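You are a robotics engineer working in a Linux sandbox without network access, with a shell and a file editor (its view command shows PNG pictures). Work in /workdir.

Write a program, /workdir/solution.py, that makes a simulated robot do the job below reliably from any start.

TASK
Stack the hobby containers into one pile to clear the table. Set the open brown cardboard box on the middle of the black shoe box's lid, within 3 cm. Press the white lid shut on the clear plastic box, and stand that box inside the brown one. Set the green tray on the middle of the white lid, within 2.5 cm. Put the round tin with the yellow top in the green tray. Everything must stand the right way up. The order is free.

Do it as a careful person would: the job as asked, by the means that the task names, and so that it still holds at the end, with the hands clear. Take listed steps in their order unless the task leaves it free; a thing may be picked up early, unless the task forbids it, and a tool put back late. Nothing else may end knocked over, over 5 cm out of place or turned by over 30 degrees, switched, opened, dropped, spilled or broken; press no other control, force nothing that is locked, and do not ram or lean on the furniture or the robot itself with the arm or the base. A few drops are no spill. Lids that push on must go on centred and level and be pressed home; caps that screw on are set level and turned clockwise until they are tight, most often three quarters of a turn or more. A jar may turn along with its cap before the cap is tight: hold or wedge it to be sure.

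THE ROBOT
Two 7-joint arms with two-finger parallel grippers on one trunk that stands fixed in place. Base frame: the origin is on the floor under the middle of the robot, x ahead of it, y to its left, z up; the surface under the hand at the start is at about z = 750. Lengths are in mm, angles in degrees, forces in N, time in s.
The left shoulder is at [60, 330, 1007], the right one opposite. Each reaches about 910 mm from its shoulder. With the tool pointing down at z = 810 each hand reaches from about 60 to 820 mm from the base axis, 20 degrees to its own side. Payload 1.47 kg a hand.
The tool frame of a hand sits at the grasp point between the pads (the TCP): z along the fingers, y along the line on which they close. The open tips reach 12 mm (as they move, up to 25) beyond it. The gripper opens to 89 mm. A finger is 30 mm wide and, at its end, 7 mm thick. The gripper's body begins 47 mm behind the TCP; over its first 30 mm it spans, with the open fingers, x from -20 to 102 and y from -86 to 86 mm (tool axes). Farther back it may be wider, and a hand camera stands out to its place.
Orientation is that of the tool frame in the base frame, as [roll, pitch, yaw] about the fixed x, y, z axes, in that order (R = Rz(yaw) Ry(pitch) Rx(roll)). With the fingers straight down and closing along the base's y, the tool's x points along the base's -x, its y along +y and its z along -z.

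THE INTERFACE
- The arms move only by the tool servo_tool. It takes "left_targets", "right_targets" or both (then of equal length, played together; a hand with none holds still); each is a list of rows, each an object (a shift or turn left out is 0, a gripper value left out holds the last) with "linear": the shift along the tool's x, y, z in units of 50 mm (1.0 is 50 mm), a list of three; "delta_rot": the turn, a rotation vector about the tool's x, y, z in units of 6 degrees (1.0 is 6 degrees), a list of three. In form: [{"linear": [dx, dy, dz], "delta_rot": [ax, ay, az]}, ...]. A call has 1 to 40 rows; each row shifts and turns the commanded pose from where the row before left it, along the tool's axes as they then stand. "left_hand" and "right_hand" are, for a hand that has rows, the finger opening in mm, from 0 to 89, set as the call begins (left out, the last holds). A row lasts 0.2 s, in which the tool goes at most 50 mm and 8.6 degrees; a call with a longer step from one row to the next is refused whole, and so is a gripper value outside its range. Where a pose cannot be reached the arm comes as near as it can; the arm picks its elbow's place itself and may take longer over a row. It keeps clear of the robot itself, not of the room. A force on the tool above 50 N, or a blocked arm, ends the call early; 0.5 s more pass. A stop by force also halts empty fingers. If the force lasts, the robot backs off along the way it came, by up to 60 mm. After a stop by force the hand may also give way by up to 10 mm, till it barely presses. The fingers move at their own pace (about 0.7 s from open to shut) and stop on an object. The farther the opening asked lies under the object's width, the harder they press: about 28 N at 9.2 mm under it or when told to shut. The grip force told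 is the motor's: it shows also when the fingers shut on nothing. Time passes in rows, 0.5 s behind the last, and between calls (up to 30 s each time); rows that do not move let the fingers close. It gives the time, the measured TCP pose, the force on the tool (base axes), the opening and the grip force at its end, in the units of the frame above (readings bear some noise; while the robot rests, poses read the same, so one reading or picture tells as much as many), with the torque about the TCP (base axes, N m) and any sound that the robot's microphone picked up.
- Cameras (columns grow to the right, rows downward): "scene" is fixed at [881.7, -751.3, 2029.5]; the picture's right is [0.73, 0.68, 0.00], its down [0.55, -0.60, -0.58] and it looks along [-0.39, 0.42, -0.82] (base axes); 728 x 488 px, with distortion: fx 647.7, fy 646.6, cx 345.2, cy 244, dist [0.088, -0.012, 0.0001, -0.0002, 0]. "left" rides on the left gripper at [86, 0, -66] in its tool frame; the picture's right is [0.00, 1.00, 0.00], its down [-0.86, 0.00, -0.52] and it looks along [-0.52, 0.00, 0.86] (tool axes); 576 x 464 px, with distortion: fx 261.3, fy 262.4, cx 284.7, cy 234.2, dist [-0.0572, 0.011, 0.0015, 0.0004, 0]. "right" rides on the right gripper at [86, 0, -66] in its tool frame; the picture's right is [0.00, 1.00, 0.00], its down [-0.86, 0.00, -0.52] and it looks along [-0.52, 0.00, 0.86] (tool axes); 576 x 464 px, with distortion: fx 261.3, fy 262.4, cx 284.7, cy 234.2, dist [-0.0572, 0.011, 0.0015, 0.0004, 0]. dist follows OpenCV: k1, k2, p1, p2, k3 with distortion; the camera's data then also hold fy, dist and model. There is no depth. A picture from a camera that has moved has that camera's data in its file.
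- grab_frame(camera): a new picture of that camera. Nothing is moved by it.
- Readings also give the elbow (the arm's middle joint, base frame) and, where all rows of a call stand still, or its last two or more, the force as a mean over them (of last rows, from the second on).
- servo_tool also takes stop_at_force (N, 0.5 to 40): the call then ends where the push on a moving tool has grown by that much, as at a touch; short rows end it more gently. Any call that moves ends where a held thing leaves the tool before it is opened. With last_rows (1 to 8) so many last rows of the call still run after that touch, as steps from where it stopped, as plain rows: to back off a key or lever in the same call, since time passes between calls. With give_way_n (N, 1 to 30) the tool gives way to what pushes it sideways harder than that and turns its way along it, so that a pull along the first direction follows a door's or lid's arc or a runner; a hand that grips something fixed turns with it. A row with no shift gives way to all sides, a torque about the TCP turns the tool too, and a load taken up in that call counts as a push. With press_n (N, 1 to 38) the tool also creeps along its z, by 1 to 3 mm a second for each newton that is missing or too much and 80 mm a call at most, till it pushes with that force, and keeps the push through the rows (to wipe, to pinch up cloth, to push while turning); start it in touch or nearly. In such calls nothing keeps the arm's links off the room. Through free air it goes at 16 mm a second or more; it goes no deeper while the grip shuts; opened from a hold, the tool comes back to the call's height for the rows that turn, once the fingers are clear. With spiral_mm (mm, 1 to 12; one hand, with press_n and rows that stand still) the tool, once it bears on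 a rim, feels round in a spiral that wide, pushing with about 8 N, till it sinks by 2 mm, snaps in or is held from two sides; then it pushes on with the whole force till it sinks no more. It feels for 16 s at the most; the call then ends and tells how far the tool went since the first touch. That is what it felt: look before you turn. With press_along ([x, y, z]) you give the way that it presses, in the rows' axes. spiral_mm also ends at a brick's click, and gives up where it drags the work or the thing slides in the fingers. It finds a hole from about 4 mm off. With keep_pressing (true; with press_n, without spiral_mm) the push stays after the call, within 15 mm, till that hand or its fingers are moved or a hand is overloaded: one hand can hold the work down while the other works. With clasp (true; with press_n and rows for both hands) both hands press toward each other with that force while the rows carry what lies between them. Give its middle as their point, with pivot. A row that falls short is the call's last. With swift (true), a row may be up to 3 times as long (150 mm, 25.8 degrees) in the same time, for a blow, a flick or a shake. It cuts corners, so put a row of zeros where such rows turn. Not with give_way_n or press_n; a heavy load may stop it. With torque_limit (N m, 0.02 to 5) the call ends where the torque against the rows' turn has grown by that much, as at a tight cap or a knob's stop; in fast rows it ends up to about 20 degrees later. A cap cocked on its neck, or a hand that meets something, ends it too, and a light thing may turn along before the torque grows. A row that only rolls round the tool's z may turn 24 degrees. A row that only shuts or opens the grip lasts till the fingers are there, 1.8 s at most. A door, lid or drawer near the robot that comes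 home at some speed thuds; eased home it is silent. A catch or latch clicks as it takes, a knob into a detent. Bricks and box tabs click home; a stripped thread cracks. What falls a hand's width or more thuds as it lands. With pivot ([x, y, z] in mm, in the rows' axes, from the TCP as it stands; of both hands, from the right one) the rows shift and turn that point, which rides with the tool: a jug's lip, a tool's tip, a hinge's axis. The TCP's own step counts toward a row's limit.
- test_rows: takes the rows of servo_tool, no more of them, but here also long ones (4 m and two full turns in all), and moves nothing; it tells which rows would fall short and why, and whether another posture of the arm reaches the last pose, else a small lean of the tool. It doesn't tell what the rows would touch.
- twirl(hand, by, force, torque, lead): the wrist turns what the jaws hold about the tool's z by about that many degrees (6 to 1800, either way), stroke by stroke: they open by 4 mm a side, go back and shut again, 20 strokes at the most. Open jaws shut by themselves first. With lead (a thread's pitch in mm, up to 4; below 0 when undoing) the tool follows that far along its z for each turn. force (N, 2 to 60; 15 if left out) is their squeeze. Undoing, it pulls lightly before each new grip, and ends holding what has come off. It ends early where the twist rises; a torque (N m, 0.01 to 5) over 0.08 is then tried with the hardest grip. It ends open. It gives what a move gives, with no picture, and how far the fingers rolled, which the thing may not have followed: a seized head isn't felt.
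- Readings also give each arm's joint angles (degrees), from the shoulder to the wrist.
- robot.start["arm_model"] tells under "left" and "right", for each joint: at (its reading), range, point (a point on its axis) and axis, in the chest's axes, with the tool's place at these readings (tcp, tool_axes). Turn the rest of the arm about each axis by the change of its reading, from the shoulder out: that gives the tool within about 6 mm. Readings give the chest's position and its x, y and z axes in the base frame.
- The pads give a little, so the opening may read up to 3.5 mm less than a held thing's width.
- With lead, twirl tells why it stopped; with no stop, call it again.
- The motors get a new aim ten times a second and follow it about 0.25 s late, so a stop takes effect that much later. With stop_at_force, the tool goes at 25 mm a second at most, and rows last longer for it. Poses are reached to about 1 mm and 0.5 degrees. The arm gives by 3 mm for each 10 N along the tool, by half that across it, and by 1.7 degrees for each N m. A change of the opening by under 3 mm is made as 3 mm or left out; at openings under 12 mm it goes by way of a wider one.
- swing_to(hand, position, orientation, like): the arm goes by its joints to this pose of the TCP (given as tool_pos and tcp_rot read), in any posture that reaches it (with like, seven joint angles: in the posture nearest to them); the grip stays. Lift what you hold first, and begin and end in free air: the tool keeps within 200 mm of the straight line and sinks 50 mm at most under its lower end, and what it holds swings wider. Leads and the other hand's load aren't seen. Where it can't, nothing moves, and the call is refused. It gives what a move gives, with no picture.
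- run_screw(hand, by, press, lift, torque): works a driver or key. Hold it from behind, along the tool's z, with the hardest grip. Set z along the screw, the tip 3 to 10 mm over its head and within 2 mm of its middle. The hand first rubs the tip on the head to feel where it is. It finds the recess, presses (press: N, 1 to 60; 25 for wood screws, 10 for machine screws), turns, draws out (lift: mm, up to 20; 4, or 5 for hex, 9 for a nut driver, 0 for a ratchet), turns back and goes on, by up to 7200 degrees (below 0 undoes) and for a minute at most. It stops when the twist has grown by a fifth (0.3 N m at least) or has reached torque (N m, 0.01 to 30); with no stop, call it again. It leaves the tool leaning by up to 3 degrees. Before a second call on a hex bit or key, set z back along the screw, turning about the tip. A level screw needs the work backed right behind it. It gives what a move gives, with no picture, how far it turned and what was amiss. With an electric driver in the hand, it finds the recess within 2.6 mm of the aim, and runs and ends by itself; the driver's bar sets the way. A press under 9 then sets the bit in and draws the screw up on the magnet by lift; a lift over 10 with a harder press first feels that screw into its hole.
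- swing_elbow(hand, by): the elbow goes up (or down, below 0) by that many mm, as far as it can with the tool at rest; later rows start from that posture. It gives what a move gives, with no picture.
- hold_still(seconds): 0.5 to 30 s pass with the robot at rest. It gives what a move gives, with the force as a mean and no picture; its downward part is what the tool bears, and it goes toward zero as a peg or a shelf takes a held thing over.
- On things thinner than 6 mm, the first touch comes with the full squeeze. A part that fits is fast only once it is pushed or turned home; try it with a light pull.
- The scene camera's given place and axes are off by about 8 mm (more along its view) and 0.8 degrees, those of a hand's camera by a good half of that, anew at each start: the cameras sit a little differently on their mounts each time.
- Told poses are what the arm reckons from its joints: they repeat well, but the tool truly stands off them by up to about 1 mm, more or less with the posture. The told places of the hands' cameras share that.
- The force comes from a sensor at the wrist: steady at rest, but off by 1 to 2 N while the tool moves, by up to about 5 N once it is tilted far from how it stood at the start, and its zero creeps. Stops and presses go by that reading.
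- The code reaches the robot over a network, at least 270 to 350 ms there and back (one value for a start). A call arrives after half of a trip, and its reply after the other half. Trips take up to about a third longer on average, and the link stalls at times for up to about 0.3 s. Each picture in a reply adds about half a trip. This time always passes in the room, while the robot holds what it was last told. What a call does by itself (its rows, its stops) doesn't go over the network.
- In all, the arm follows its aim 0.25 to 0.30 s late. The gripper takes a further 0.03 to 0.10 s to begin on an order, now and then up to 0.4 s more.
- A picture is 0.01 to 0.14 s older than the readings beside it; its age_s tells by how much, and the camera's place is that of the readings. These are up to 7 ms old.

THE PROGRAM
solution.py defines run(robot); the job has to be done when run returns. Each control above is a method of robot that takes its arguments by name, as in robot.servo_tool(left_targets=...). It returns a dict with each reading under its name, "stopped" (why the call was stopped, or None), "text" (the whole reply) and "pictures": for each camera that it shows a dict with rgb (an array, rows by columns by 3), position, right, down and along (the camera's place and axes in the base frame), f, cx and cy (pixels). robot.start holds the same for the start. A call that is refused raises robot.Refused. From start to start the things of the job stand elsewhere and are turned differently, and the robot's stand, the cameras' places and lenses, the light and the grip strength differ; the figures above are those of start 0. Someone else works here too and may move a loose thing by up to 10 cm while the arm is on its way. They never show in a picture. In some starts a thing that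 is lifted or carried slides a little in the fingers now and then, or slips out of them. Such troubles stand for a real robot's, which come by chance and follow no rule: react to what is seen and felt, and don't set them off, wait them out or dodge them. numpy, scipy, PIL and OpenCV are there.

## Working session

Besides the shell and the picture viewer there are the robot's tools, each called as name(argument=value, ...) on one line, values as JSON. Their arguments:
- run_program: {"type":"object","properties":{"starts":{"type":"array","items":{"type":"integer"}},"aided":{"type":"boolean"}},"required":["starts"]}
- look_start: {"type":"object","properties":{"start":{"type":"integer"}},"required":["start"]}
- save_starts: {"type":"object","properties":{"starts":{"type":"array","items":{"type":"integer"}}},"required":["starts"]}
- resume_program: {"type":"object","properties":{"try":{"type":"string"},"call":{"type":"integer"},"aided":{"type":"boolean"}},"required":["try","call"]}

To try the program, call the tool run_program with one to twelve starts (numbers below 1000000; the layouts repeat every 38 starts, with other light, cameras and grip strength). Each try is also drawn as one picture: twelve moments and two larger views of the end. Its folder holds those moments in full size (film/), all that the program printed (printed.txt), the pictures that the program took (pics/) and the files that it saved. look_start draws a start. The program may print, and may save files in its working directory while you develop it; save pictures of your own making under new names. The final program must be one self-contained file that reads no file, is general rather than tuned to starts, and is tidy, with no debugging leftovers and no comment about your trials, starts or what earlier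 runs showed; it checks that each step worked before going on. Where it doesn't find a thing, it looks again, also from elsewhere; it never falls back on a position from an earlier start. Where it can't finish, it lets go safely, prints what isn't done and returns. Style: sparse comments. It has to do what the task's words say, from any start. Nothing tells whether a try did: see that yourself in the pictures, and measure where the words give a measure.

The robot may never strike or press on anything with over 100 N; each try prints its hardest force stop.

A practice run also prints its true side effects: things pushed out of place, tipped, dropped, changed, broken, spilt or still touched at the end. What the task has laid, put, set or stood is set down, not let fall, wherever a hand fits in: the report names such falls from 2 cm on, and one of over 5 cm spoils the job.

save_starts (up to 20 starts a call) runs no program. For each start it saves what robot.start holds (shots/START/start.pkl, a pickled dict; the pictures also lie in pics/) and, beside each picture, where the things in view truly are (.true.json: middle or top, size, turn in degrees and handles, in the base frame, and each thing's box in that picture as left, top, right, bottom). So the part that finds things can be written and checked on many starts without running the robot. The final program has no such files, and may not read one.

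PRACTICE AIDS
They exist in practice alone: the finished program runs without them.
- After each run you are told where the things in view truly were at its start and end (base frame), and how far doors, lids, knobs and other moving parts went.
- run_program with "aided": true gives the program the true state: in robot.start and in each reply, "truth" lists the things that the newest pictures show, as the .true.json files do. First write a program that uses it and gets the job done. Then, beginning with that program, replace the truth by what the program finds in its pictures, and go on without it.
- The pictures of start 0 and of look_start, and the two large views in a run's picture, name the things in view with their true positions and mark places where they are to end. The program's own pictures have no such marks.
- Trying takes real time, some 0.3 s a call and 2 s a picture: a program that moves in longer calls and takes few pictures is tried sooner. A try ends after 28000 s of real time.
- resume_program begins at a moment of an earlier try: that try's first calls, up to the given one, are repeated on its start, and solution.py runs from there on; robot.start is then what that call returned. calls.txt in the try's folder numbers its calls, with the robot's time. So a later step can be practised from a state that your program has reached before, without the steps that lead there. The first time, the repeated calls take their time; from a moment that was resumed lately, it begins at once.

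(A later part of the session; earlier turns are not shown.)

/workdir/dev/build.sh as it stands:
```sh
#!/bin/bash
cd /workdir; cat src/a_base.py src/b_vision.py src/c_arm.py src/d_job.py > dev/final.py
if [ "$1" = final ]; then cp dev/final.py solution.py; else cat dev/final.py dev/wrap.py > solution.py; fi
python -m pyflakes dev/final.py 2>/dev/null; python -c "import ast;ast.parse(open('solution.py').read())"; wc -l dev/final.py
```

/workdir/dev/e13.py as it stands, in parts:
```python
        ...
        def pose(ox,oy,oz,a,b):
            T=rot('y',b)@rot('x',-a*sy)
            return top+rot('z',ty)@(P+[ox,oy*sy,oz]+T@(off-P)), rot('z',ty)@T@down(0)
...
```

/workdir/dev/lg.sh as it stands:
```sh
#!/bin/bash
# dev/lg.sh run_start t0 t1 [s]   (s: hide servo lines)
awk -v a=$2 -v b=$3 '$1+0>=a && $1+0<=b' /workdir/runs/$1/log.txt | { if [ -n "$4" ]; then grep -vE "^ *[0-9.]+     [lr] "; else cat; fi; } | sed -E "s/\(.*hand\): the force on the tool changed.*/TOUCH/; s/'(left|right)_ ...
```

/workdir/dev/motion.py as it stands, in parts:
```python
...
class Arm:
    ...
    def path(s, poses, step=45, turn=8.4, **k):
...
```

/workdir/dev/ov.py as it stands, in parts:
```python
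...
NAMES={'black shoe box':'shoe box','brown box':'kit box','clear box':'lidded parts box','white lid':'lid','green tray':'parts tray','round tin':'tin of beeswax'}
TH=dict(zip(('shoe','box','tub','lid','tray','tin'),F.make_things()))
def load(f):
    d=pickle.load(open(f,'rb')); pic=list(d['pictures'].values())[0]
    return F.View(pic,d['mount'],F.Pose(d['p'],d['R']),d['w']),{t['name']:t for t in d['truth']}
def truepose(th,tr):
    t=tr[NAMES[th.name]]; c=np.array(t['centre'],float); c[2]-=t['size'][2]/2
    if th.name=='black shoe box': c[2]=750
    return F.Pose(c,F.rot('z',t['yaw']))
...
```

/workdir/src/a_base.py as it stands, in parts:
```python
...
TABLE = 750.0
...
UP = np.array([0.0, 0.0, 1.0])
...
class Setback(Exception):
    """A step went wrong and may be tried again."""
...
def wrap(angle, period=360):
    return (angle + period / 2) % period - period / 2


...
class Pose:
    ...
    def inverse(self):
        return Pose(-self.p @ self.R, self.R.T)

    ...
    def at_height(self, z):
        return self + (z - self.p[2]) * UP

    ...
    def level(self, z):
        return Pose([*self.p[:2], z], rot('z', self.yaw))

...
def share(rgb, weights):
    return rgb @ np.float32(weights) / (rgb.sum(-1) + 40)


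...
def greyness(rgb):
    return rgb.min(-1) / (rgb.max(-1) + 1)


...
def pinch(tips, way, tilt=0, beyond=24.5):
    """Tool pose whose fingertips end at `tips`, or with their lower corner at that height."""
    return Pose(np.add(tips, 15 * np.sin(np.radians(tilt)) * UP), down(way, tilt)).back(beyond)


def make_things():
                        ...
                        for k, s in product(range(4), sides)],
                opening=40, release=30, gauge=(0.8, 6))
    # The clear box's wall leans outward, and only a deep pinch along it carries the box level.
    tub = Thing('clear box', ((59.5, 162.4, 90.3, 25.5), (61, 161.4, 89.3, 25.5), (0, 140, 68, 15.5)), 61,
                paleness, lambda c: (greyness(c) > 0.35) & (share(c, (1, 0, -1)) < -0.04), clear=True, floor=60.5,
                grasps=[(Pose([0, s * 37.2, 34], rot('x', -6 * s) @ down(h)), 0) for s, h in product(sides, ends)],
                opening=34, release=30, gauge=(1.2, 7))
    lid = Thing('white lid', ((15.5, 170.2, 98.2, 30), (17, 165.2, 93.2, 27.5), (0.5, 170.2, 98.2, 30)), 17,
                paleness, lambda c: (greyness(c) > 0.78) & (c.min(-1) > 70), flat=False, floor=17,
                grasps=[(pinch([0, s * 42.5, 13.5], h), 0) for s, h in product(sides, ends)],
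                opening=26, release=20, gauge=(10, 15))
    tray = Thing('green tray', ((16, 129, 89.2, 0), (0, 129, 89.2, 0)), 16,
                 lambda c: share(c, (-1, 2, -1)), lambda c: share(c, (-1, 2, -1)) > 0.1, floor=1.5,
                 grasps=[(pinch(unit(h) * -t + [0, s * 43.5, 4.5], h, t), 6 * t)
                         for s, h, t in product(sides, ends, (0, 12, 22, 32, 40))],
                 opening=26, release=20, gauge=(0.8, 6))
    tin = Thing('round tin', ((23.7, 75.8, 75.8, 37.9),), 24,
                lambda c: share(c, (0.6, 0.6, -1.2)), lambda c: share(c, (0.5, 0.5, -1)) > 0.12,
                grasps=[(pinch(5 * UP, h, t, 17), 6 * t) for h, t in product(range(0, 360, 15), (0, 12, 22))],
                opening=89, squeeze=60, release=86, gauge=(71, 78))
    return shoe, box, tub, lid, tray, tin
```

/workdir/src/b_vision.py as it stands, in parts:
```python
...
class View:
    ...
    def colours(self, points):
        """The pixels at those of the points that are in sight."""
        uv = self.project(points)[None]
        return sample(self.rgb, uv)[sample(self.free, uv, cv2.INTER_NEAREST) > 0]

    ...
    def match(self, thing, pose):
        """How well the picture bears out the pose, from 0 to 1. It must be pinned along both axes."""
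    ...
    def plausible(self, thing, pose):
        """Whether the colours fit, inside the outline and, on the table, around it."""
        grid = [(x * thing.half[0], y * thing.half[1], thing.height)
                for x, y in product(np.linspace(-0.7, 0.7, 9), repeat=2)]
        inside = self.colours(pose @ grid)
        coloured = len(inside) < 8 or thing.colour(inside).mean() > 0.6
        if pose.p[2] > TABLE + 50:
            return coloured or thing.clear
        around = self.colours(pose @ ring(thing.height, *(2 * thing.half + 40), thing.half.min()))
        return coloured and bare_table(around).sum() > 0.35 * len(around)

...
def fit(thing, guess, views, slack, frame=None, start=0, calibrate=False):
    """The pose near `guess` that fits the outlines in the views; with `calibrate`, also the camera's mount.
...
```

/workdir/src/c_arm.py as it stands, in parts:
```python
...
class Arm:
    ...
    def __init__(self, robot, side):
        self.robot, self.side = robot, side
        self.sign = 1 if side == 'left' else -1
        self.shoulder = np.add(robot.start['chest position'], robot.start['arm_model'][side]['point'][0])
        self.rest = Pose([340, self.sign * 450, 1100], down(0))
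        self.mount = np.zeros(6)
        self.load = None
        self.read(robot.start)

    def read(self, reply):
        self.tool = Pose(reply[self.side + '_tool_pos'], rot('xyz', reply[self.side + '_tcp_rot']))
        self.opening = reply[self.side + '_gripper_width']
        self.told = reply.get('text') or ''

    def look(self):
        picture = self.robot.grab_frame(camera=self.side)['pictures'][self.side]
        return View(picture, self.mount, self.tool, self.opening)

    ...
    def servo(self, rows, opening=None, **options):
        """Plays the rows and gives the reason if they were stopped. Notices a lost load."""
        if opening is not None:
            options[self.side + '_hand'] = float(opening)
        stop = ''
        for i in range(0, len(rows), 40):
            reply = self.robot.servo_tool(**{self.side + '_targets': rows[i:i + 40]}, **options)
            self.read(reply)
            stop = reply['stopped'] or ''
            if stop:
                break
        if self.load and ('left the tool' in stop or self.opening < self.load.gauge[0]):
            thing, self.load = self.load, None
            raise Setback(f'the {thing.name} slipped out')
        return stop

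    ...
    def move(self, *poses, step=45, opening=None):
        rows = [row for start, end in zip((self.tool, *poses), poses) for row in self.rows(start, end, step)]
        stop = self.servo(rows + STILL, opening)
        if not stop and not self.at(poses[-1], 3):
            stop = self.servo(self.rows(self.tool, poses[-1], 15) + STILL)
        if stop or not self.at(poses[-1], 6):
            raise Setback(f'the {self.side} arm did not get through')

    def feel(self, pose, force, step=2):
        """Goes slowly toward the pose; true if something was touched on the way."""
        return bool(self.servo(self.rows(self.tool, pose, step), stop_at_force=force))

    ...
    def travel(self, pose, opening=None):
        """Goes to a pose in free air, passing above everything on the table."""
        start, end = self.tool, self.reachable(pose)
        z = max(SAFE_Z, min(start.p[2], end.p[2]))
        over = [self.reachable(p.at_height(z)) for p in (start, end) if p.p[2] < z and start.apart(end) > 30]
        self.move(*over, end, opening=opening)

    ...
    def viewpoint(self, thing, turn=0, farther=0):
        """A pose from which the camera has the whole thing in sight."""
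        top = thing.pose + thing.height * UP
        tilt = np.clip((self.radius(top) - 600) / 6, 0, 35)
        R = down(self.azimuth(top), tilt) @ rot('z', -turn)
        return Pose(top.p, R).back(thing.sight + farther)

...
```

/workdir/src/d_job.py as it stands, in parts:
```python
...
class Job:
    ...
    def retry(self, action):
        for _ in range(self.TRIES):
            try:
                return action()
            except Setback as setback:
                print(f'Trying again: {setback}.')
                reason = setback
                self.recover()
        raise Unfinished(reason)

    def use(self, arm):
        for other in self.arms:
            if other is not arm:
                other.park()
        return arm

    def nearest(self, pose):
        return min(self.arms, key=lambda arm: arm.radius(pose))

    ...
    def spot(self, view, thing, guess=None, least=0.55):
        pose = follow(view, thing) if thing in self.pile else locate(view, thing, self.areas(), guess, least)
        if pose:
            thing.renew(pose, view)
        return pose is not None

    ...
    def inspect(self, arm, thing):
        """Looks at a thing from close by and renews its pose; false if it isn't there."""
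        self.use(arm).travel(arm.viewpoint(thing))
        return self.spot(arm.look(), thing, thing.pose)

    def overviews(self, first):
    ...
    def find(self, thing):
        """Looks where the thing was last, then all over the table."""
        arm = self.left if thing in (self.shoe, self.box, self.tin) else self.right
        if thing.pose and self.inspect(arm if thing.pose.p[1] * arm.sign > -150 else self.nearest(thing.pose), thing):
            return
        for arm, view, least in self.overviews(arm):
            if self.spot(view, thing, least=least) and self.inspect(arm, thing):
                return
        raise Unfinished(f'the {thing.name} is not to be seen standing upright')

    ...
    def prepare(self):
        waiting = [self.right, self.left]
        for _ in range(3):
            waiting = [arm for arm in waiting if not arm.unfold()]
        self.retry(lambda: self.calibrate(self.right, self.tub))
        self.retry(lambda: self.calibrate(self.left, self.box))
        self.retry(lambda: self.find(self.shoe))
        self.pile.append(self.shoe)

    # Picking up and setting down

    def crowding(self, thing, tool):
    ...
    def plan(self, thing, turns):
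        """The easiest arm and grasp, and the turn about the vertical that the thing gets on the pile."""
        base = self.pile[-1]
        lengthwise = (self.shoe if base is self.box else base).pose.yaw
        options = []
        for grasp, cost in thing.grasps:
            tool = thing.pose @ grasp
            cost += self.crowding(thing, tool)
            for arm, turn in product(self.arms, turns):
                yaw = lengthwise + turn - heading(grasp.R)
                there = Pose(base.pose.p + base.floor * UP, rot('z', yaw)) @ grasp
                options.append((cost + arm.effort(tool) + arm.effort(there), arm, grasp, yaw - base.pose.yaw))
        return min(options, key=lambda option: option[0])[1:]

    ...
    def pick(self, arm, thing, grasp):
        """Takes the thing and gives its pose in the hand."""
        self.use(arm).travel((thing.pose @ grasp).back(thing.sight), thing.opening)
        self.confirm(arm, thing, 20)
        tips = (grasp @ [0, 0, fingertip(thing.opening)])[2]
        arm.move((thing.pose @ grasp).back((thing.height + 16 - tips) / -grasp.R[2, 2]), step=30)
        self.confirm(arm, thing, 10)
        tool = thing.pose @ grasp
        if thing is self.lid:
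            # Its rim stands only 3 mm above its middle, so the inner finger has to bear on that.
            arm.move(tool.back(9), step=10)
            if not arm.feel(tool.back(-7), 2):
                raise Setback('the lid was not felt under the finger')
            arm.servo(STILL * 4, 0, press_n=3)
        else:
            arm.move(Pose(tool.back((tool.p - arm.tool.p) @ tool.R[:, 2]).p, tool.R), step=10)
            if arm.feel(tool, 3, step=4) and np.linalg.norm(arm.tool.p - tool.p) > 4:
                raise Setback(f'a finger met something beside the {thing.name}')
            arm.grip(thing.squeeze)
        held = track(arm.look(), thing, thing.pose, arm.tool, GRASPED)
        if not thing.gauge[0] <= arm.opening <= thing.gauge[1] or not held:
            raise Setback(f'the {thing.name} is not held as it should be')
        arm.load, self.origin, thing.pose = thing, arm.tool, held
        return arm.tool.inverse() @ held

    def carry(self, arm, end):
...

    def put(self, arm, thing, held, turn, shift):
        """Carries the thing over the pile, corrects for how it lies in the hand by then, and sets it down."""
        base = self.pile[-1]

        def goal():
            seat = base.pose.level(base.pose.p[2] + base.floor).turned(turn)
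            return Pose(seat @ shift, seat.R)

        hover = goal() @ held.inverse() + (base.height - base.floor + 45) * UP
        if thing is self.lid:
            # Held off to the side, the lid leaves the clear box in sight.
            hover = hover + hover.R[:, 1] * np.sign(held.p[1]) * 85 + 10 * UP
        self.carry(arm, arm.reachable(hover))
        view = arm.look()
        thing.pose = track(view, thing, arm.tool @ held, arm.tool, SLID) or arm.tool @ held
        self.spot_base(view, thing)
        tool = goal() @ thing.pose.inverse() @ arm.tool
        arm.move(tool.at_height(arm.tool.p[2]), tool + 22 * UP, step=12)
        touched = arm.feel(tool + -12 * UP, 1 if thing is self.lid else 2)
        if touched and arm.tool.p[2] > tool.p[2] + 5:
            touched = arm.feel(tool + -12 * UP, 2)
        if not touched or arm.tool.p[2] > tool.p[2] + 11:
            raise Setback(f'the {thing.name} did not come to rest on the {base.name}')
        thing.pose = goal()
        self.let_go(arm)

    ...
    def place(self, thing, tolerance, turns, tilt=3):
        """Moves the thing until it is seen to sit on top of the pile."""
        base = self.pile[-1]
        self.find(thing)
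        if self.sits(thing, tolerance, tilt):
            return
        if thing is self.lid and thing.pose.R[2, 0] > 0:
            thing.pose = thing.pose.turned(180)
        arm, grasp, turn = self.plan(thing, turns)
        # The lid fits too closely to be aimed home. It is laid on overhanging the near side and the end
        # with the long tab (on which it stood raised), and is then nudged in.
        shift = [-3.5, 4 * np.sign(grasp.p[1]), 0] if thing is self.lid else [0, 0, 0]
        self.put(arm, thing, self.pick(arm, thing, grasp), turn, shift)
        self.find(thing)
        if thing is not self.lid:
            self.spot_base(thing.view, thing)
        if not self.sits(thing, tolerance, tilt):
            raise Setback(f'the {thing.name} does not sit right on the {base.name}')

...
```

```bash
cd /workdir && dev/lg.sh 022_start2 378 450; dev/lg.sh 022_start2 450 610 s | cut -c1-120 | grep -v "0.00 NONE"
```

```text
 380.0 l 9 {h: 89.0} [588.2, 286.9, 932.8] [-180.0, -0.1, 60.8] F [-0.5, -0.2, -0.3] w 88.8 
 380.0 SEE 59 confirm round tin 1.00 [588.0, 286.9, 750.0] y1.9 t0.0 ERR [0.2, 1.1, -0.0] 0.0 (true t0)
 382.6 l 6 [587.8, 286.5, 801.7] [-179.8, -0.1, 60.9] F [-0.5, -0.1, -0.1] w 88.8 
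 382.6 SEE 60 confirm round tin 1.00 [587.3, 287.1, 750.0] y3.5 t0.0 ERR [0.9, 0.7, -0.0] 0.0 (true t0)
 384.4 l 2 [587.0, 287.2, 801.8] [-179.9, -0.1, 60.9] F [-0.3, -0.2, -0.2] w 88.8 
 386.9 l 8 {'saf': 3} [587.4, 287.6, 772.1] [179.7, 0.0, 60.9] F [-0.7, -0.4, 0.1] w 88.8 
 388.8 l 3 {h: 60.0} [587.4, 287.7, 772.5] [179.7, 0.0, 60.9] F [-0.57, -0.29, 0.38] w 74.5 
 388.8 TRACK 61 pick round tin 0.91 [585.8, 287.1, 749.7] y0.9 t0.5 ERR [1.4, 0.5, -0.3] 0.0 (true t0)
 391.8 l 4 [587.4, 287.2, 784.6] [179.7, 0.0, 60.9] F [-0.4, -1.4, 2.4] w 73.9 
 393.6 l 11 [587.1, 287.8, 892.4] [179.7, 0.0, 60.9] F [-0.9, -0.4, -0.2] w 59.6 row 5 (left hand): the held thing left the tool; the commanded p 
 393.6 SAY Trying again: the round tin slipped out.
 395.8 l 3 {h: 59.6} [587.3, 288.0, 893.4] [179.7, 0.0, 60.9] F [-0.41, -0.33, -0.06] w 59.9 
 397.9 l 6 [587.3, 287.8, 963.1] [179.7, 0.0, 60.9] F [-0.1, 0.0, 0.2] w 59.6 
 400.5 l 9 [585.4, 287.4, 933.2] [180.0, -0.1, -4.6] F [-0.6, -0.2, 0.1] w 59.6 
 400.5 SEE 62 inspect round tin 1.00 [587.6, 287.9, 750.0] y2.5 t0.0 ERR [-0.3, 1.2, 0.0] 0.0 (true t0)
 400.5 PLAN round tin left [0.0, 0.0, 22.0] head 60.9 tilt 0.0
 403.7 l 9 {h: 89.0} [587.8, 287.4, 932.1] [179.9, 0.3, 60.9] F [-0.4, 0.0, 0.4] w 88.8 
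 403.7 SEE 63 confirm round tin 1.00 [587.5, 287.9, 750.0] y2.6 t0.0 ERR [-0.2, 1.2, -0.0] 0.0 (true t0)
 406.4 l 6 [587.2, 289.1, 801.7] [-179.7, -0.3, 60.9] F [-0.6, -0.2, 0.4] w 88.8 
 406.4 SEE 64 confirm round tin 1.00 [586.8, 287.8, 750.0] y2.0 t0.0 ERR [0.5, 1.1, -0.0] 0.0 (true t0)
 408.2 l 2 [587.5, 287.8, 801.9] [179.8, 0.3, 60.9] F [-0.4, -0.3, -0.1] w 88.8 
 410.7 l 8 {'saf': 3} [586.3, 288.4, 772.4] [179.9, -0.2, 60.9] F [-0.2, 0.0, 0.2] w 88.8 
 412.4 l 3 {h: 60.0} [586.3, 288.2, 772.7] [179.8, -0.2, 60.9] F [-0.31, -0.16, 0.76] w 73.9 
 412.4 TRACK 65 pick round tin 0.91 [585.4, 287.9, 749.6] y0.9 t0.6 ERR [0.9, 0.8, -0.4] 0.0 (true t0)
 414.6 l 4 [586.6, 287.5, 784.3] [179.8, -0.2, 60.9] F [-0.4, -0.2, -1.1] w 73.9 
 416.4 l 11 [586.1, 288.0, 900.0] [-180.0, -0.3, 60.8] F [0.0, 0.2, -0.2] w 59.6 row 5 (left hand): the held thing left the tool; the commanded p 
 416.4 SAY Trying again: the round tin slipped out.
 417.8 l 3 {h: 59.6} [586.1, 288.1, 900.0] [-180.0, -0.3, 60.8] F [-0.41, -0.31, -0.13] w 59.6 
 419.9 l 6 [585.8, 287.3, 969.9] [-180.0, -0.3, 60.8] F [-0.6, -0.4, -0.1] w 59.6 
 422.6 l 9 [585.2, 288.1, 934.3] [-179.8, -0.1, -4.5] F [-0.6, -0.1, 0.0] w 59.6 
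 422.6 SEE 66 inspect round tin 1.00 [585.8, 287.8, 750.0] y1.8 t0.0 ERR [0.5, 1.1, 0.0] 0.0 (true t0)
 422.6 PLAN round tin left [0.0, 0.0, 22.0] head 60.9 tilt 0.0
 425.9 l 9 {h: 89.0} [586.4, 287.6, 931.9] [179.9, 0.1, 60.9] F [-0.2, -0.2, 0.3] w 88.8 
 425.9 SEE 67 confirm round tin 1.00 [585.6, 287.6, 750.0] y2.5 t0.0 ERR [0.8, 1.2, -0.0] 0.0 (true t0)
 428.5 l 6 [585.2, 288.4, 802.3] [-179.9, 0.1, 60.9] F [-0.5, -0.3, 0.2] w 88.8 
 428.5 SEE 68 confirm round tin 1.00 [584.9, 288.0, 750.0] y2.3 t0.0 ERR [1.4, 0.7, -0.0] 0.0 (true t0)
 430.4 l 2 [584.5, 287.3, 802.4] [-179.9, 0.1, 60.9] F [-0.1, -0.3, -0.1] w 88.8 
 432.8 l 8 {'saf': 3} [584.5, 288.3, 771.3] [-179.9, 0.1, 60.9] F [-0.3, -0.3, 0.3] w 88.8 
 434.7 l 3 {h: 60.0} [584.7, 288.3, 771.8] [-179.8, 0.1, 60.9] F [-0.31, -0.14, 0.44] w 73.9 
 434.7 TRACK 69 pick round tin 0.91 [583.3, 288.0, 749.7] y0.9 t0.5 ERR [1.0, 0.6, -0.3] 0.0 (true t0)
 436.9 l 4 [584.9, 288.5, 784.0] [-179.9, 0.1, 60.9] F [-0.4, -0.3, -1.1] w 73.9 
 439.9 l 11 [583.5, 287.1, 1022.4] [-179.9, 0.1, 60.8] F [-0.3, -0.8, -1.0] w 73.9 
 443.1 l 20 [497.9, 172.0, 1021.5] [-179.2, -0.3, -28.8] F [-0.5, -0.6, -0.2] w 59.6 row 12 (left hand): the held thing left the tool; the commanded 
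 443.1 SAY Trying again: the round tin slipped out.
 444.6 l 3 {h: 59.6} [497.9, 172.0, 1021.5] [-179.3, -0.3, -28.6] F [-0.39, -0.34, -0.21] w 59.6 
 446.6 l 6 [497.0, 171.0, 1091.7] [-179.3, -0.4, -28.6] F [-0.5, -0.3, -0.2] w 59.6 
 449.3 l 8 [583.6, 288.5, 932.9] [-179.8, 0.1, -4.9] F [-0.5, 0.0, -0.1] w 59.6 
 449.3 SEE 70 inspect round tin 0.00 NONE
 449.3 SEE 19 overviews round tin 0.98 [588.5, 287.2, 750.0] y0.9 t0.0 ERR [57.0, -122.5, -141.0] 0.0 (true t37)
 451.4 SEE 18 overviews round tin 1.00 [587.0, 288.0, 750.0] y0.6 t0.0 ERR [58.4, -121.5, -141.0] 0.0 (true t37)
 453.5 SEE 17 overviews round tin 1.00 [587.8, 285.9, 750.0] y1.6 t0.0 ERR [56.1, -121.2, -141.0] 0.0 (true t37)
 504.4 SEE 75 overviews round tin 0.75 [518.9, 168.4, 940.5] y-3.7 t0.0 ERR [-13.2, -4.0, 49.5] 0.0 (true t37)
 511.4 SEE 77 overviews round tin 0.66 [507.7, 177.4, 871.5] y1.6 t0.0 ERR [0.1, 1.4, -19.5] 0.0 (true t37)
 514.1 SEE 87 inspect round tin 0.91 [503.5, 184.5, 881.9] y-2.3 t32.5 ERR [2.5, 4.4, -11.0] 0.0 (true t37)
 514.1 PLAN round tin left [4.5, 4.5, 26.4] head 229.8 tilt 22.0
 519.4 SEE 88 confirm round tin 0.65 [509.2, 177.9, 891.6] y5.0 t10.2 ERR [-2.3, -0.5, 0.4] 0.0 (true t37)
 522.2 SEE 89 confirm round tin 0.86 [511.1, 178.6, 887.9] y-1.2 t6.7 ERR [-0.9, -0.7, -3.2] 0.0 (true t37)
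 527.0 SAY Trying again: a finger met something beside the round tin.
 583.8 SEE 94 overviews round tin 0.71 [507.6, 177.6, 871.5] y0.3 t0.0 ERR [0.3, 1.4, -19.5] 0.0 (true t37)
 591.3 SEE 96 overviews round tin 0.62 [511.0, 178.5, 891.9] y-3.8 t4.8 ERR [-1.5, -1.8, 0.9] 0.0 (true t37)
 594.6 SEE 97 overviews round tin 0.86 [520.8, 97.1, 941.5] y-0.6 t11.5 ERR [-76.8, 26.5, 50.3] 0.0 (true t37)
 602.0 SAY Stopped: the round tin is not to be seen standing upright. Not done: put the tin in the tray.
```

```bash
cd /workdir && dev/lg.sh 022_start10 90 107; dev/lg.sh 022_start11 76 92;  dev/lg.sh 022_start12 105 130 s; grep -h -B2 "left the tool" runs/02[12]*/log.txt | tr -s ' ' | cut -c1-130
```

```text
 90.3 l 10 {'saf': 3} [378.6, 509.5, 786.1] [179.9, 0.0, -58.6] F [0.2, 0.5, 0.2] w 39.5 
 92.1 l 3 {h: 0.0} [378.4, 509.6, 786.2] [179.9, 0.0, -58.6] F [0.29, 0.22, 0.13] w 2.1 
 92.1 TRACK 19 pick brown box 0.78 [454.1, 579.9, 750.8] y31.5 t0.6 ERR [-2.6, -0.6, 0.8] 0.5 (true t0)
 94.2 l 4 [379.0, 509.3, 798.2] [179.9, 0.0, -58.5] F [0.5, -0.2, -0.3] w 2.1 
 96.7 l 8 [377.7, 510.6, 951.7] [179.8, 0.0, -58.6] F [0.3, 0.1, -0.6] w 2.1 
 101.1 l 18 [388.6, 29.1, 951.5] [179.4, 0.3, -89.9] F [0.1, 0.1, -0.5] w 2.1 
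 101.1 TRACK 20 put brown box 0.78 [489.2, 50.8, 915.3] y0.2 t0.1 ERR [-2.3, -0.8, 14.3] 0.2 (true t1)
 101.1 FOLLOW 20 put black shoe box 0.61 [490.6, 51.4, 750.0] y0.2 t0.0 ERR [0.6, 1.4, -0.0] 0.2 (true t0)
 103.3 l 4 [388.9, 30.3, 927.7] [179.7, 0.3, -90.3] F [0.1, -0.1, -0.6] w 2.1 
 105.5 l 17 {'saf': 2} [390.4, 29.5, 918.7] [179.8, 0.2, -90.3] F [0.0, 0.3, 0.3] w 2.1 row 7 TOUCH
 106.8 l 13 {'saf': 2} [389.7, 29.5, 918.4] [179.7, 0.0, -89.9] F [-0.4, 0.6, 0.5] w 2.1 row 3 TOUCH
 106.8 SAY Trying again: the brown box did not come to rest on the black shoe box.
 76.1 l 11 {'saf': 3} [461.9, 383.6, 786.0] [-180.0, 0.1, -10.5] F [0.0, -0.2, -0.1] w 39.6 
 78.0 l 3 {h: 0.0} [461.8, 383.6, 786.2] [-180.0, 0.0, -10.5] F [0.11, -0.3, 0.11] w 2.0 
 78.0 TRACK 16 pick brown box 0.79 [424.0, 290.9, 750.9] y79.4 t0.6 ERR [-0.1, 1.0, 0.9] -0.6 (true t0)
 80.3 l 4 [461.5, 383.7, 798.3] [-180.0, 0.0, -10.5] F [0.0, -0.4, -0.1] w 2.0 
 82.7 l 8 [461.6, 383.6, 951.0] [-179.9, 0.0, -10.5] F [0.2, -0.3, -0.5] w 2.0 
 85.8 l 11 [459.0, 96.1, 951.9] [-179.7, 0.3, -0.4] F [0.0, -0.2, -0.2] w 2.0 
 85.8 TRACK 17 put brown box 0.70 [437.0, -0.7, 914.1] y89.5 t1.3 ERR [-0.1, 1.8, 12.1] -0.5 (true t1)
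 85.8 FOLLOW 17 put black shoe box 0.00 NONE
 88.1 l 4 [459.9, 98.1, 927.1] [179.2, -0.4, 0.2] F [0.0, -0.4, -0.6] w 2.0 
 90.3 l 17 {'saf': 2} [460.1, 98.2, 919.0] [179.3, -0.2, 0.2] F [0.1, -0.3, 0.2] w 2.0 row 7 TOUCH
 91.7 l 13 {'saf': 2} [460.3, 98.1, 918.8] [179.2, -0.2, 0.2] F [0.6, -0.4, 0.7] w 2.0 row 3 TOUCH
 91.7 SAY Trying again: the brown box did not come to rest on the black shoe box.
 107.0 SEE 20 inspect clear box 1.00 [319.1, -560.5, 750.0] y74.8 t0.0 ERR [-0.4, -0.2, 0.5] -0.2 (true t0)
 107.0 PLAN clear box right [0.0, 37.2, 34.0] head 254.8 tilt 6.0
 111.2 SEE 21 confirm clear box 1.00 [318.5, -560.4, 750.0] y74.7 t0.0 ERR [-0.5, 0.4, 0.5] -0.3 (true t0)
 113.6 SEE 22 confirm clear box 0.00 NONE
 113.6 SAY Trying again: the clear box is no longer where it was seen.
 121.9 SEE 23 inspect clear box 1.00 [319.1, -560.8, 750.0] y74.7 t0.0 ERR [-0.7, -0.3, 0.5] -0.3 (true t0)
 121.9 PLAN clear box right [0.0, 37.2, 34.0] head 254.7 tilt 6.0
 126.0 SEE 24 confirm clear box 1.00 [318.5, -560.7, 750.0] y74.7 t0.0 ERR [-0.8, 0.3, 0.5] -0.3 (true t0)
 128.4 SEE 25 confirm clear box 0.00 NONE
 128.4 SAY Trying again: the clear box is no longer where it was seen.
 130.9 TRACK 25 pick clear box 0.82 [395.0, -474.2, 749.1] y39.2 t1.3 ERR [0.0, -0.1, -1.4] 0.2 (true t0)
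 133.1 r 4 [369.7, -445.1, 797.3] [173.8, 0.2, 39.3] F [0.1, -0.1, -1.2] w 4.8 
 134.9 r 9 [369.0, -444.9, 927.7] [173.8, 0.2, 39.3] F [-0.3, -0.3, -1.0] w 0.0 row 6 (right hand): the held thing left the tool; 
--
 440.9 TRACK 62 pick round tin 0.91 [585.8, 287.8, 749.8] y2.1 t0.7 ERR [1.5, 0.8, -0.2] 0.0 (true t0)
 443.0 l 4 [587.3, 288.6, 784.5] [-179.7, -0.2, 47.1] F [-0.2, -0.5, -1.0] w 74.8 
 445.4 l 11 [588.2, 287.8, 959.5] [-179.8, -0.2, 47.1] F [-0.2, 0.0, -0.3] w 59.9 row 8 (left hand): the held thing left the tool;
--
 158.9 TRACK 28 pick white lid 0.93 [461.1, -180.0, 756.2] y-89.3 t3.2 ERR [-0.5, 0.2, 0.6] 0.7 (true t4)
 161.1 r 4 [503.1, -182.0, 803.6] [-179.5, -3.4, 90.3] F [0.1, 0.5, -0.8] w 12.2 
 164.0 r 10 [502.1, -181.3, 1014.3] [-179.5, -3.4, 90.3] F [0.5, -0.1, -0.6] w 0.0 row 10 (right hand): the held thing left the to
--
 344.5 TRACK 51 pick round tin 0.91 [604.7, 226.9, 750.4] y-0.9 t0.4 ERR [1.1, -0.7, 0.4] 0.0 (true t0)
 346.6 l 4 [605.6, 227.0, 784.0] [179.9, 0.0, 74.3] F [-0.1, -0.5, -1.3] w 74.4 
 348.2 l 11 [606.1, 226.8, 886.9] [179.8, 0.0, 74.3] F [-0.3, -0.4, -0.1] w 59.5 row 5 (left hand): the held thing left the tool; 
--
 210.6 TRACK 33 pick white lid 0.93 [509.4, -231.0, 755.1] y-89.7 t3.1 ERR [1.4, 0.5, -0.4] 0.3 (true t4)
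 212.7 r 4 [552.5, -233.6, 803.6] [-179.7, -2.8, 90.2] F [-0.1, -0.2, -0.4] w 12.0 
 214.1 r 10 [551.9, -232.8, 867.4] [-179.7, -2.8, 90.2] F [0.5, -0.1, -0.2] w 0.0 row 3 (right hand): the held thing left the tool
--
 212.9 TRACK 39 pick white lid 0.92 [510.3, -131.2, 755.3] y-90.5 t3.5 ERR [1.8, 0.4, -0.2] -0.5 (true t3)
 215.1 l 4 [553.1, -135.8, 804.6] [-179.8, 3.5, -90.3] F [-0.5, 0.0, -0.5] w 12.0 
 217.0 l 11 [539.6, -121.7, 910.5] [-179.8, 3.5, -90.3] F [-0.3, -0.1, -0.4] w 0.0 row 5 (left hand): the held thing left the tool
--
 325.5 TRACK 51 pick green tray 0.91 [743.9, -149.0, 750.1] y0.3 t0.2 ERR [-0.1, 1.0, 0.1] 0.3 (true t0)
 327.8 r 4 [744.4, -193.5, 790.7] [-179.7, -0.1, 0.2] F [-0.5, 0.3, -0.4] w 2.0 
 330.1 r 11 [712.6, -199.3, 969.9] [-179.6, -0.2, 0.2] F [-0.2, -0.1, 0.0] w 0.0 row 9 (right hand): the held thing left the tool;
--
 388.8 TRACK 61 pick round tin 0.91 [585.8, 287.1, 749.7] y0.9 t0.5 ERR [1.4, 0.5, -0.3] 0.0 (true t0)
 391.8 l 4 [587.4, 287.2, 784.6] [179.7, 0.0, 60.9] F [-0.4, -1.4, 2.4] w 73.9 
 393.6 l 11 [587.1, 287.8, 892.4] [179.7, 0.0, 60.9] F [-0.9, -0.4, -0.2] w 59.6 row 5 (left hand): the held thing left the tool; 
--
 412.4 TRACK 65 pick round tin 0.91 [585.4, 287.9, 749.6] y0.9 t0.6 ERR [0.9, 0.8, -0.4] 0.0 (true t0)
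 414.6 l 4 [586.6, 287.5, 784.3] [179.8, -0.2, 60.9] F [-0.4, -0.2, -1.1] w 73.9 
 416.4 l 11 [586.1, 288.0, 900.0] [-180.0, -0.3, 60.8] F [0.0, 0.2, -0.2] w 59.6 row 5 (left hand): the held thing left the tool; 
--
 436.9 l 4 [584.9, 288.5, 784.0] [-179.9, 0.1, 60.9] F [-0.4, -0.3, -1.1] w 73.9 
 439.9 l 11 [583.5, 287.1, 1022.4] [-179.9, 0.1, 60.8] F [-0.3, -0.8, -1.0] w 73.9 
 443.1 l 20 [497.9, 172.0, 1021.5] [-179.2, -0.3, -28.8] F [-0.5, -0.6, -0.2] w 59.6 row 12 (left hand): the held thing left the t
```

```bash
cd /workdir && python dev/ov.py dev/m.png runs/022_start12/s022_confirm.pkl:tub runs/022_start12/s021_confirm.pkl:tub runs/022_start2/s087_inspect.pkl:tin:LOOSE runs/022_start2/s089_confirm.pkl:tin:LOOSE
```

```text
runs/022_start12/s022_confirm.pkl tub [ 319.  -560.   749.5] 75.0 0.0 0.98
runs/022_start12/s021_confirm.pkl tub [ 319.  -560.   749.5] 75.0 0.0 1.0
runs/022_start2/s087_inspect.pkl tin [511.5 176.4 892.8] 113.5 3.3 0.0
runs/022_start2/s089_confirm.pkl tin [511.1 178.5 887.9] 117.9 6.7 0.87
```

View /workdir/dev/m.png

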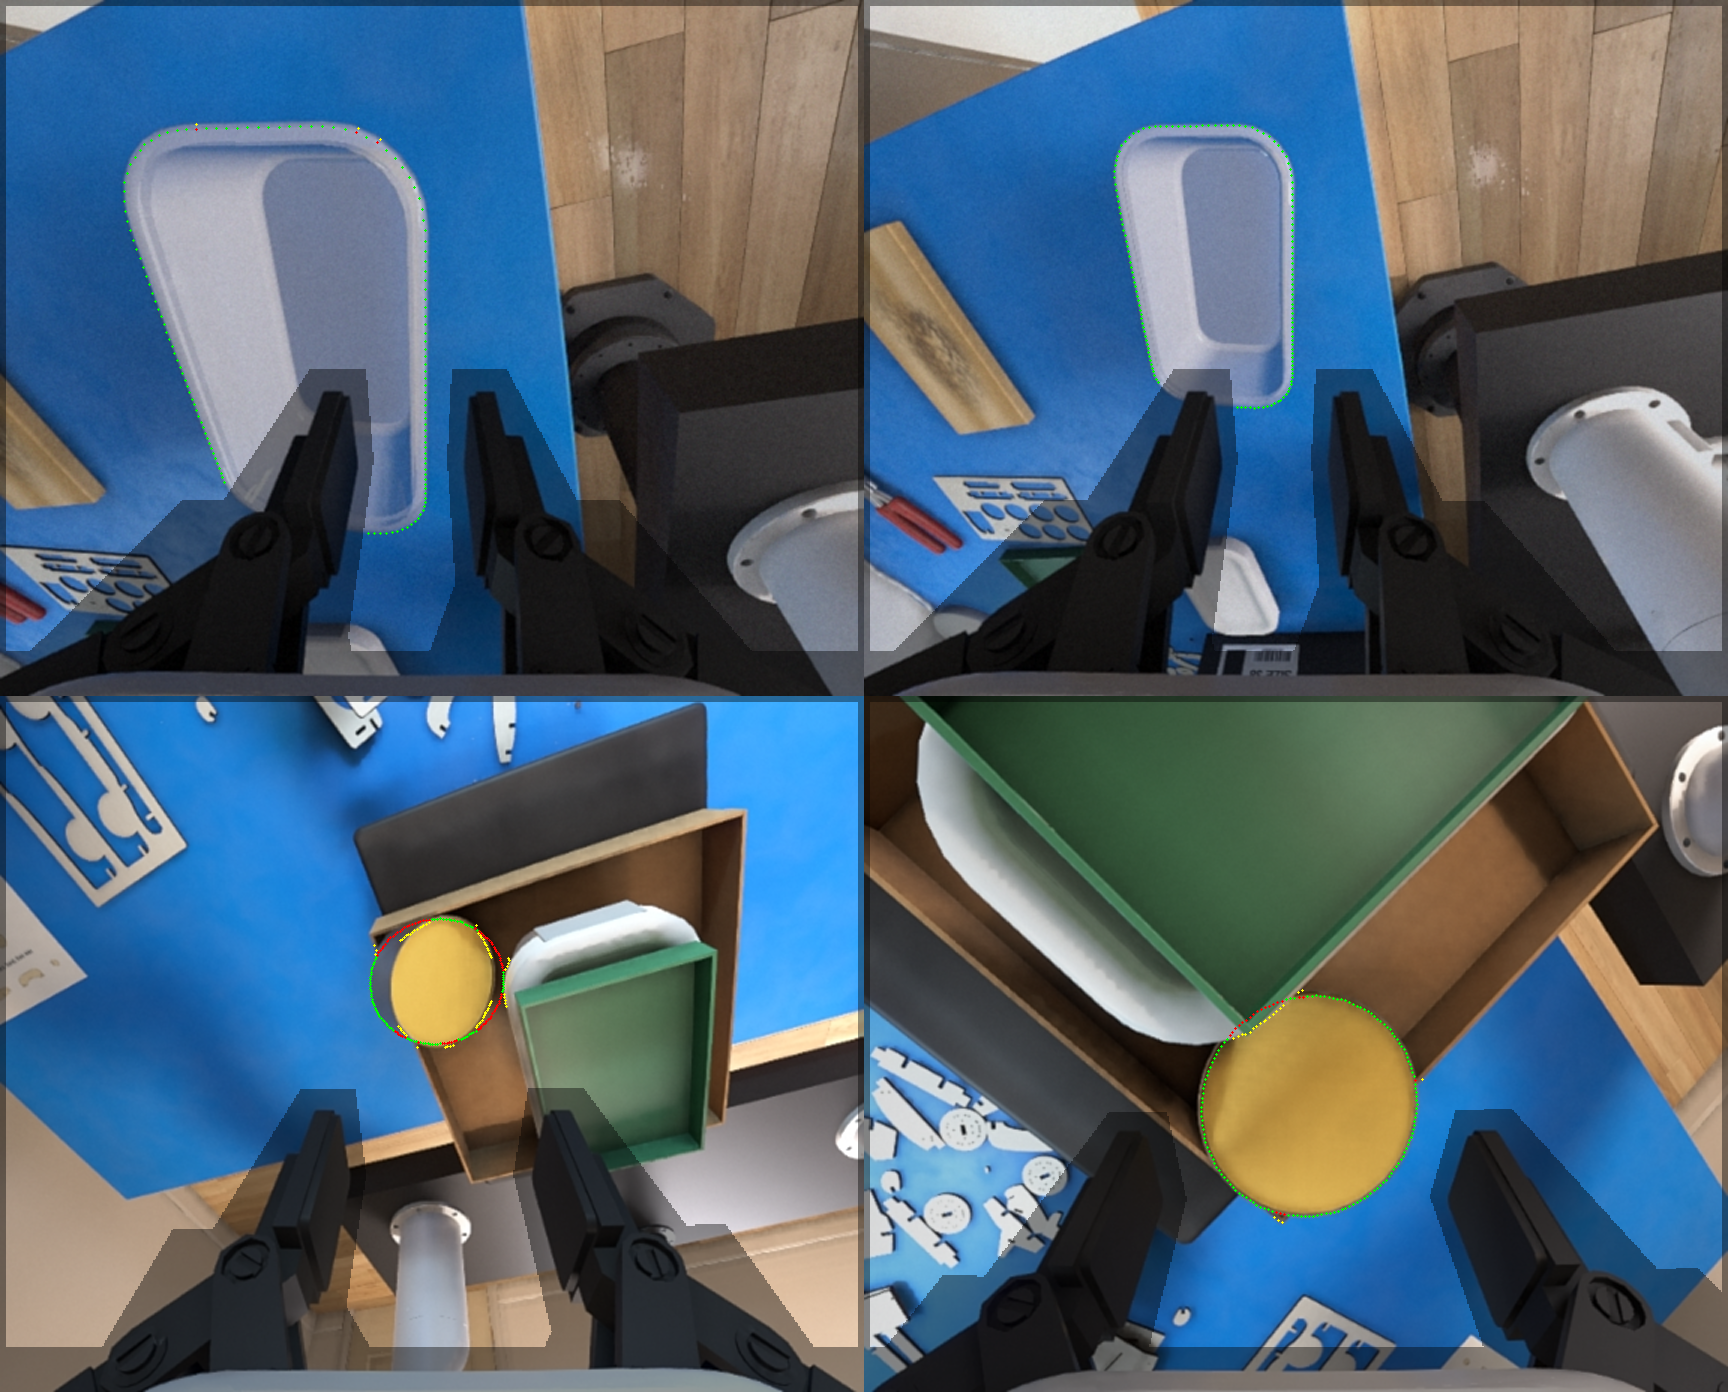

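```bash
cd /workdir && cat > dev/t4.py <<'E'
import sys,glob; sys.path.insert(0,'dev')
from ov import *
from itertools import product
import collections
res=collections.defaultdict(list)
for f in sorted(glob.glob('runs/02[12]*/s*_[ic][no][sn]*.pkl')):
    v,tr=load(f)
    for n in ('tub','lid','box','tray','tin'):
        th=TH[n]
        if NAMES[th.name] not in tr or tr[NAMES[th.name]]['tilt']>6: continue
        p=truepose(th,tr)
        if np.linalg.norm(p.p-v.told.p)>450: continue
        if v.match(th,F.fit(th,p,[v],F.LOOSE))<0.8: continue
        if n in('tub','lid','box') and p.p[2]>800 and tr.get('parts tray',{'centre':[0,0,0]})['centre'][2]>800: continue
        if n=='tub' and tr['lid']['centre'][2]>900: continue
        grid=[(x*th.half[0],y*th.half[1],th.height) for x,y in product(np.linspace(-.7,.7,9),repeat=2)]
        c=v.colours(p@grid)
        if len(c)<20: continue
        res[n,p.p[2]>800].append((th.colour(c).mean(),np.percentile(F.share(c,(1,0,-1)),25),np.percentile(F.greyness(c),25),np.percentile(F.greyness(c),50),TH['lid'].colour(c).mean(),np.median(c.min(1))))
for k,r in sorted(res.items()):
    r=np.array(r); print(k,len(r),'own colour, RB25, grey25, grey50, lidcolour, min\n  min',r.min(0).round(2),'\n  max',r.max(0).round(2))
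E
python dev/t4.py
```

```text
('box', np.False_) 67 own colour, RB25, grey25, grey50, lidcolour, min
  min [ 1.    0.16  0.41  0.42  0.   43.73] 
  max [ 1.    0.21  0.53  0.55  0.   89.04]
('box', np.True_) 74 own colour, RB25, grey25, grey50, lidcolour, min
  min [ 2.200e-01 -2.000e-02  4.200e-01  4.700e-01  0.000e+00  5.392e+01] 
  max [1.0000e+00 2.0000e-01 8.8000e-01 9.5000e-01 7.7000e-01 2.0706e+02]
('lid', np.False_) 63 own colour, RB25, grey25, grey50, lidcolour, min
  min [ 1.0000e+00 -3.0000e-02  8.6000e-01  9.2000e-01  1.0000e+00  1.8099e+02] 
  max [1.0000e+00 2.0000e-02 9.9000e-01 9.9000e-01 1.0000e+00 2.5431e+02]
('lid', np.True_) 31 own colour, RB25, grey25, grey50, lidcolour, min
  min [ 1.0000e+00 -2.0000e-02  8.6000e-01  8.6000e-01  1.0000e+00  1.6273e+02] 
  max [1.000e+00 4.000e-02 9.600e-01 9.600e-01 1.000e+00 2.057e+02]
('tin', np.False_) 72 own colour, RB25, grey25, grey50, lidcolour, min
  min [ 0.94  0.17  0.33  0.37  0.   51.49] 
  max [9.7000e-01 2.6000e-01 5.2000e-01 5.3000e-01 5.0000e-02 1.2613e+02]
('tin', np.True_) 11 own colour, RB25, grey25, grey50, lidcolour, min
  min [ 0.95  0.22  0.34  0.35  0.   62.71] 
  max [ 0.98  0.28  0.43  0.43  0.   94.55]
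('tray', np.False_) 61 own colour, RB25, grey25, grey50, lidcolour, min
  min [ 1.   -0.13  0.48  0.49  0.   51.29] 
  max [ 1.0000e+00 -6.0000e-02  6.9000e-01  7.1000e-01  2.0000e-02  1.4501e+02]
('tray', np.True_) 31 own colour, RB25, grey25, grey50, lidcolour, min
  min [ 0.32 -0.08  0.35  0.35  0.   44.34] 
  max [1.0000e+00 3.0000e-02 7.3000e-01 7.6000e-01 2.9000e-01 1.0029e+02]
('tub', np.False_) 73 own colour, RB25, grey25, grey50, lidcolour, min
  min [ 0.46 -0.25  0.41  0.54  0.   83.87] 
  max [ 1.0000e+00 -9.0000e-02  7.4000e-01  8.9000e-01  5.8000e-01  1.7076e+02]
('tub', np.True_) 14 own colour, RB25, grey25, grey50, lidcolour, min
  min [ 0.    0.    0.67  0.69  0.11 82.21] 
  max [3.0000e-02 1.0000e-01 9.1000e-01 9.3000e-01 9.7000e-01 1.1664e+02]
```

```bash
cd /workdir && cat > dev/ed.py <<'E'
A,B,C,D=('/workdir/src/%s.py'%n for n in ('a_base','b_vision','c_arm','d_job'))
W='/workdir/dev/wrap.py'
def sub(f,a,b,n=1):
    s=open(f).read(); assert s.count(a)==n,(f,a,s.count(a)); open(f,'w').write(s.replace(a,b))
def between(f,a,b,new):
    s=open(f).read(); i=s.index(a); j=s.index(b,i) if b else len(s); open(f,'w').write(s[:i]+new+s[j:])
E
python - <<'E'
import sys; sys.path.insert(0,'/workdir/dev')
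from ed import *
sub(B,"thing.colour(inside).mean() > 0.6","thing.colour(inside).mean() > (0.3 if thing.clear else 0.65)")
sub(A,"(c.min(-1) > 70)","(c.min(-1) > 115)")
sub(A,"pinch(5 * UP, h, t, 17)","pinch(3.5 * UP, h, t, 17)")
between(D,"        arm.move(tool.at_height(arm.tool.p[2])","        thing.pose = goal()",'''        wall = base.height - base.floor
        arm.move(tool.at_height(arm.tool.p[2]), tool + (wall + 24) * UP, step=12)
        touched = arm.feel(tool + -12 * UP, 1 if thing is self.lid else 2)
        if touched and arm.tool.p[2] > tool.p[2] + 5:
            touched = arm.feel(tool + -12 * UP, 2)
        if not touched or 5 < wall < arm.tool.p[2] - tool.p[2] + 4:
            raise Setback(f'the {thing.name} did not come to rest on the {base.name}')
''')
sub(D,"                reason = setback\n","                reason, self.album = setback, []\n")
sub(D,"self.nearest(thing.pose), thing):\n            return\n","self.nearest(thing.pose), thing):\n            return\n")
sub(C,'''            thing, self.load = self.load, None
''','''            thing, self.load = self.load, None
            thing.pose = (self.tool @ self.held).level(TABLE)
''')
sub(C,"        self.load = None\n        self.read","        self.load = self.held = None\n        self.read")
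sub(D,'''        arm.load, self.origin, thing.pose = thing, arm.tool, held
        return arm.tool.inverse() @ held
''','''        arm.load, arm.held, self.origin, thing.pose = thing, arm.tool.inverse() @ held, arm.tool, held
''')
sub(D,'"""Takes the thing and gives its pose in the hand."""','"""Takes hold of the thing."""')
sub(D,"def put(self, arm, thing, held, turn, shift):","def put(self, arm, thing, turn, shift):")
sub(D,"        base = self.pile[-1]\n\n        def goal","        base, held = self.pile[-1], arm.held\n\n        def goal")
sub(D,"        self.put(arm, thing, self.pick(arm, thing, grasp), turn, shift)","        self.pick(arm, thing, grasp)\n        self.put(arm, thing, turn, shift)")
sub(D,'''        self.use(arm).travel(arm.viewpoint(thing))
        return self.spot(arm.look(), thing, thing.pose)
''','''        for _ in range(3):
            expected = thing.pose
            self.use(arm).travel(arm.viewpoint(thing))
            if not self.spot(arm.look(), thing, expected):
                return False
            if np.linalg.norm(thing.pose.p - expected.p) < 45:
                break
        return True
''')
E
cat > dev/sum.py <<'E'
import sys,glob,re,pickle,numpy as np
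for d in sorted(glob.glob(f'/workdir/runs/{sys.argv[1]}_*'),key=lambda s:int(s.split('start')[-1])):
    L=open(d+'/log.txt').read().split('\n'); out=[]; slip=None
    for i,l in enumerate(L):
        t=l[:6].strip()
        if 'left the tool' in l:
            m=re.search(r'\[([-\d., ]+)\]',l); out.append('z%.0f'%eval(m.group(1))[2])
        if ' SAY ' in l:
            s=l.split('SAY ')[1].replace('Trying again: ','').replace('the ','')[:60]; out.append(t+' '+s); slip='slipped' in l
        elif 'CRASH' in l or 'Error' in l: out.append(l[:100])
        elif 'NUDGE' in l: out.append('N')
        elif 'LEVEL' in l: out.append('L'+l.split()[-1])
        elif slip and 'true t' in l: out.append('->'+l.split('true ')[1][:-1]); slip=False
    print(d.split('start')[-1]+':',' '.join(out))
E
dev/build.sh
```

```text
941 dev/final.py
```

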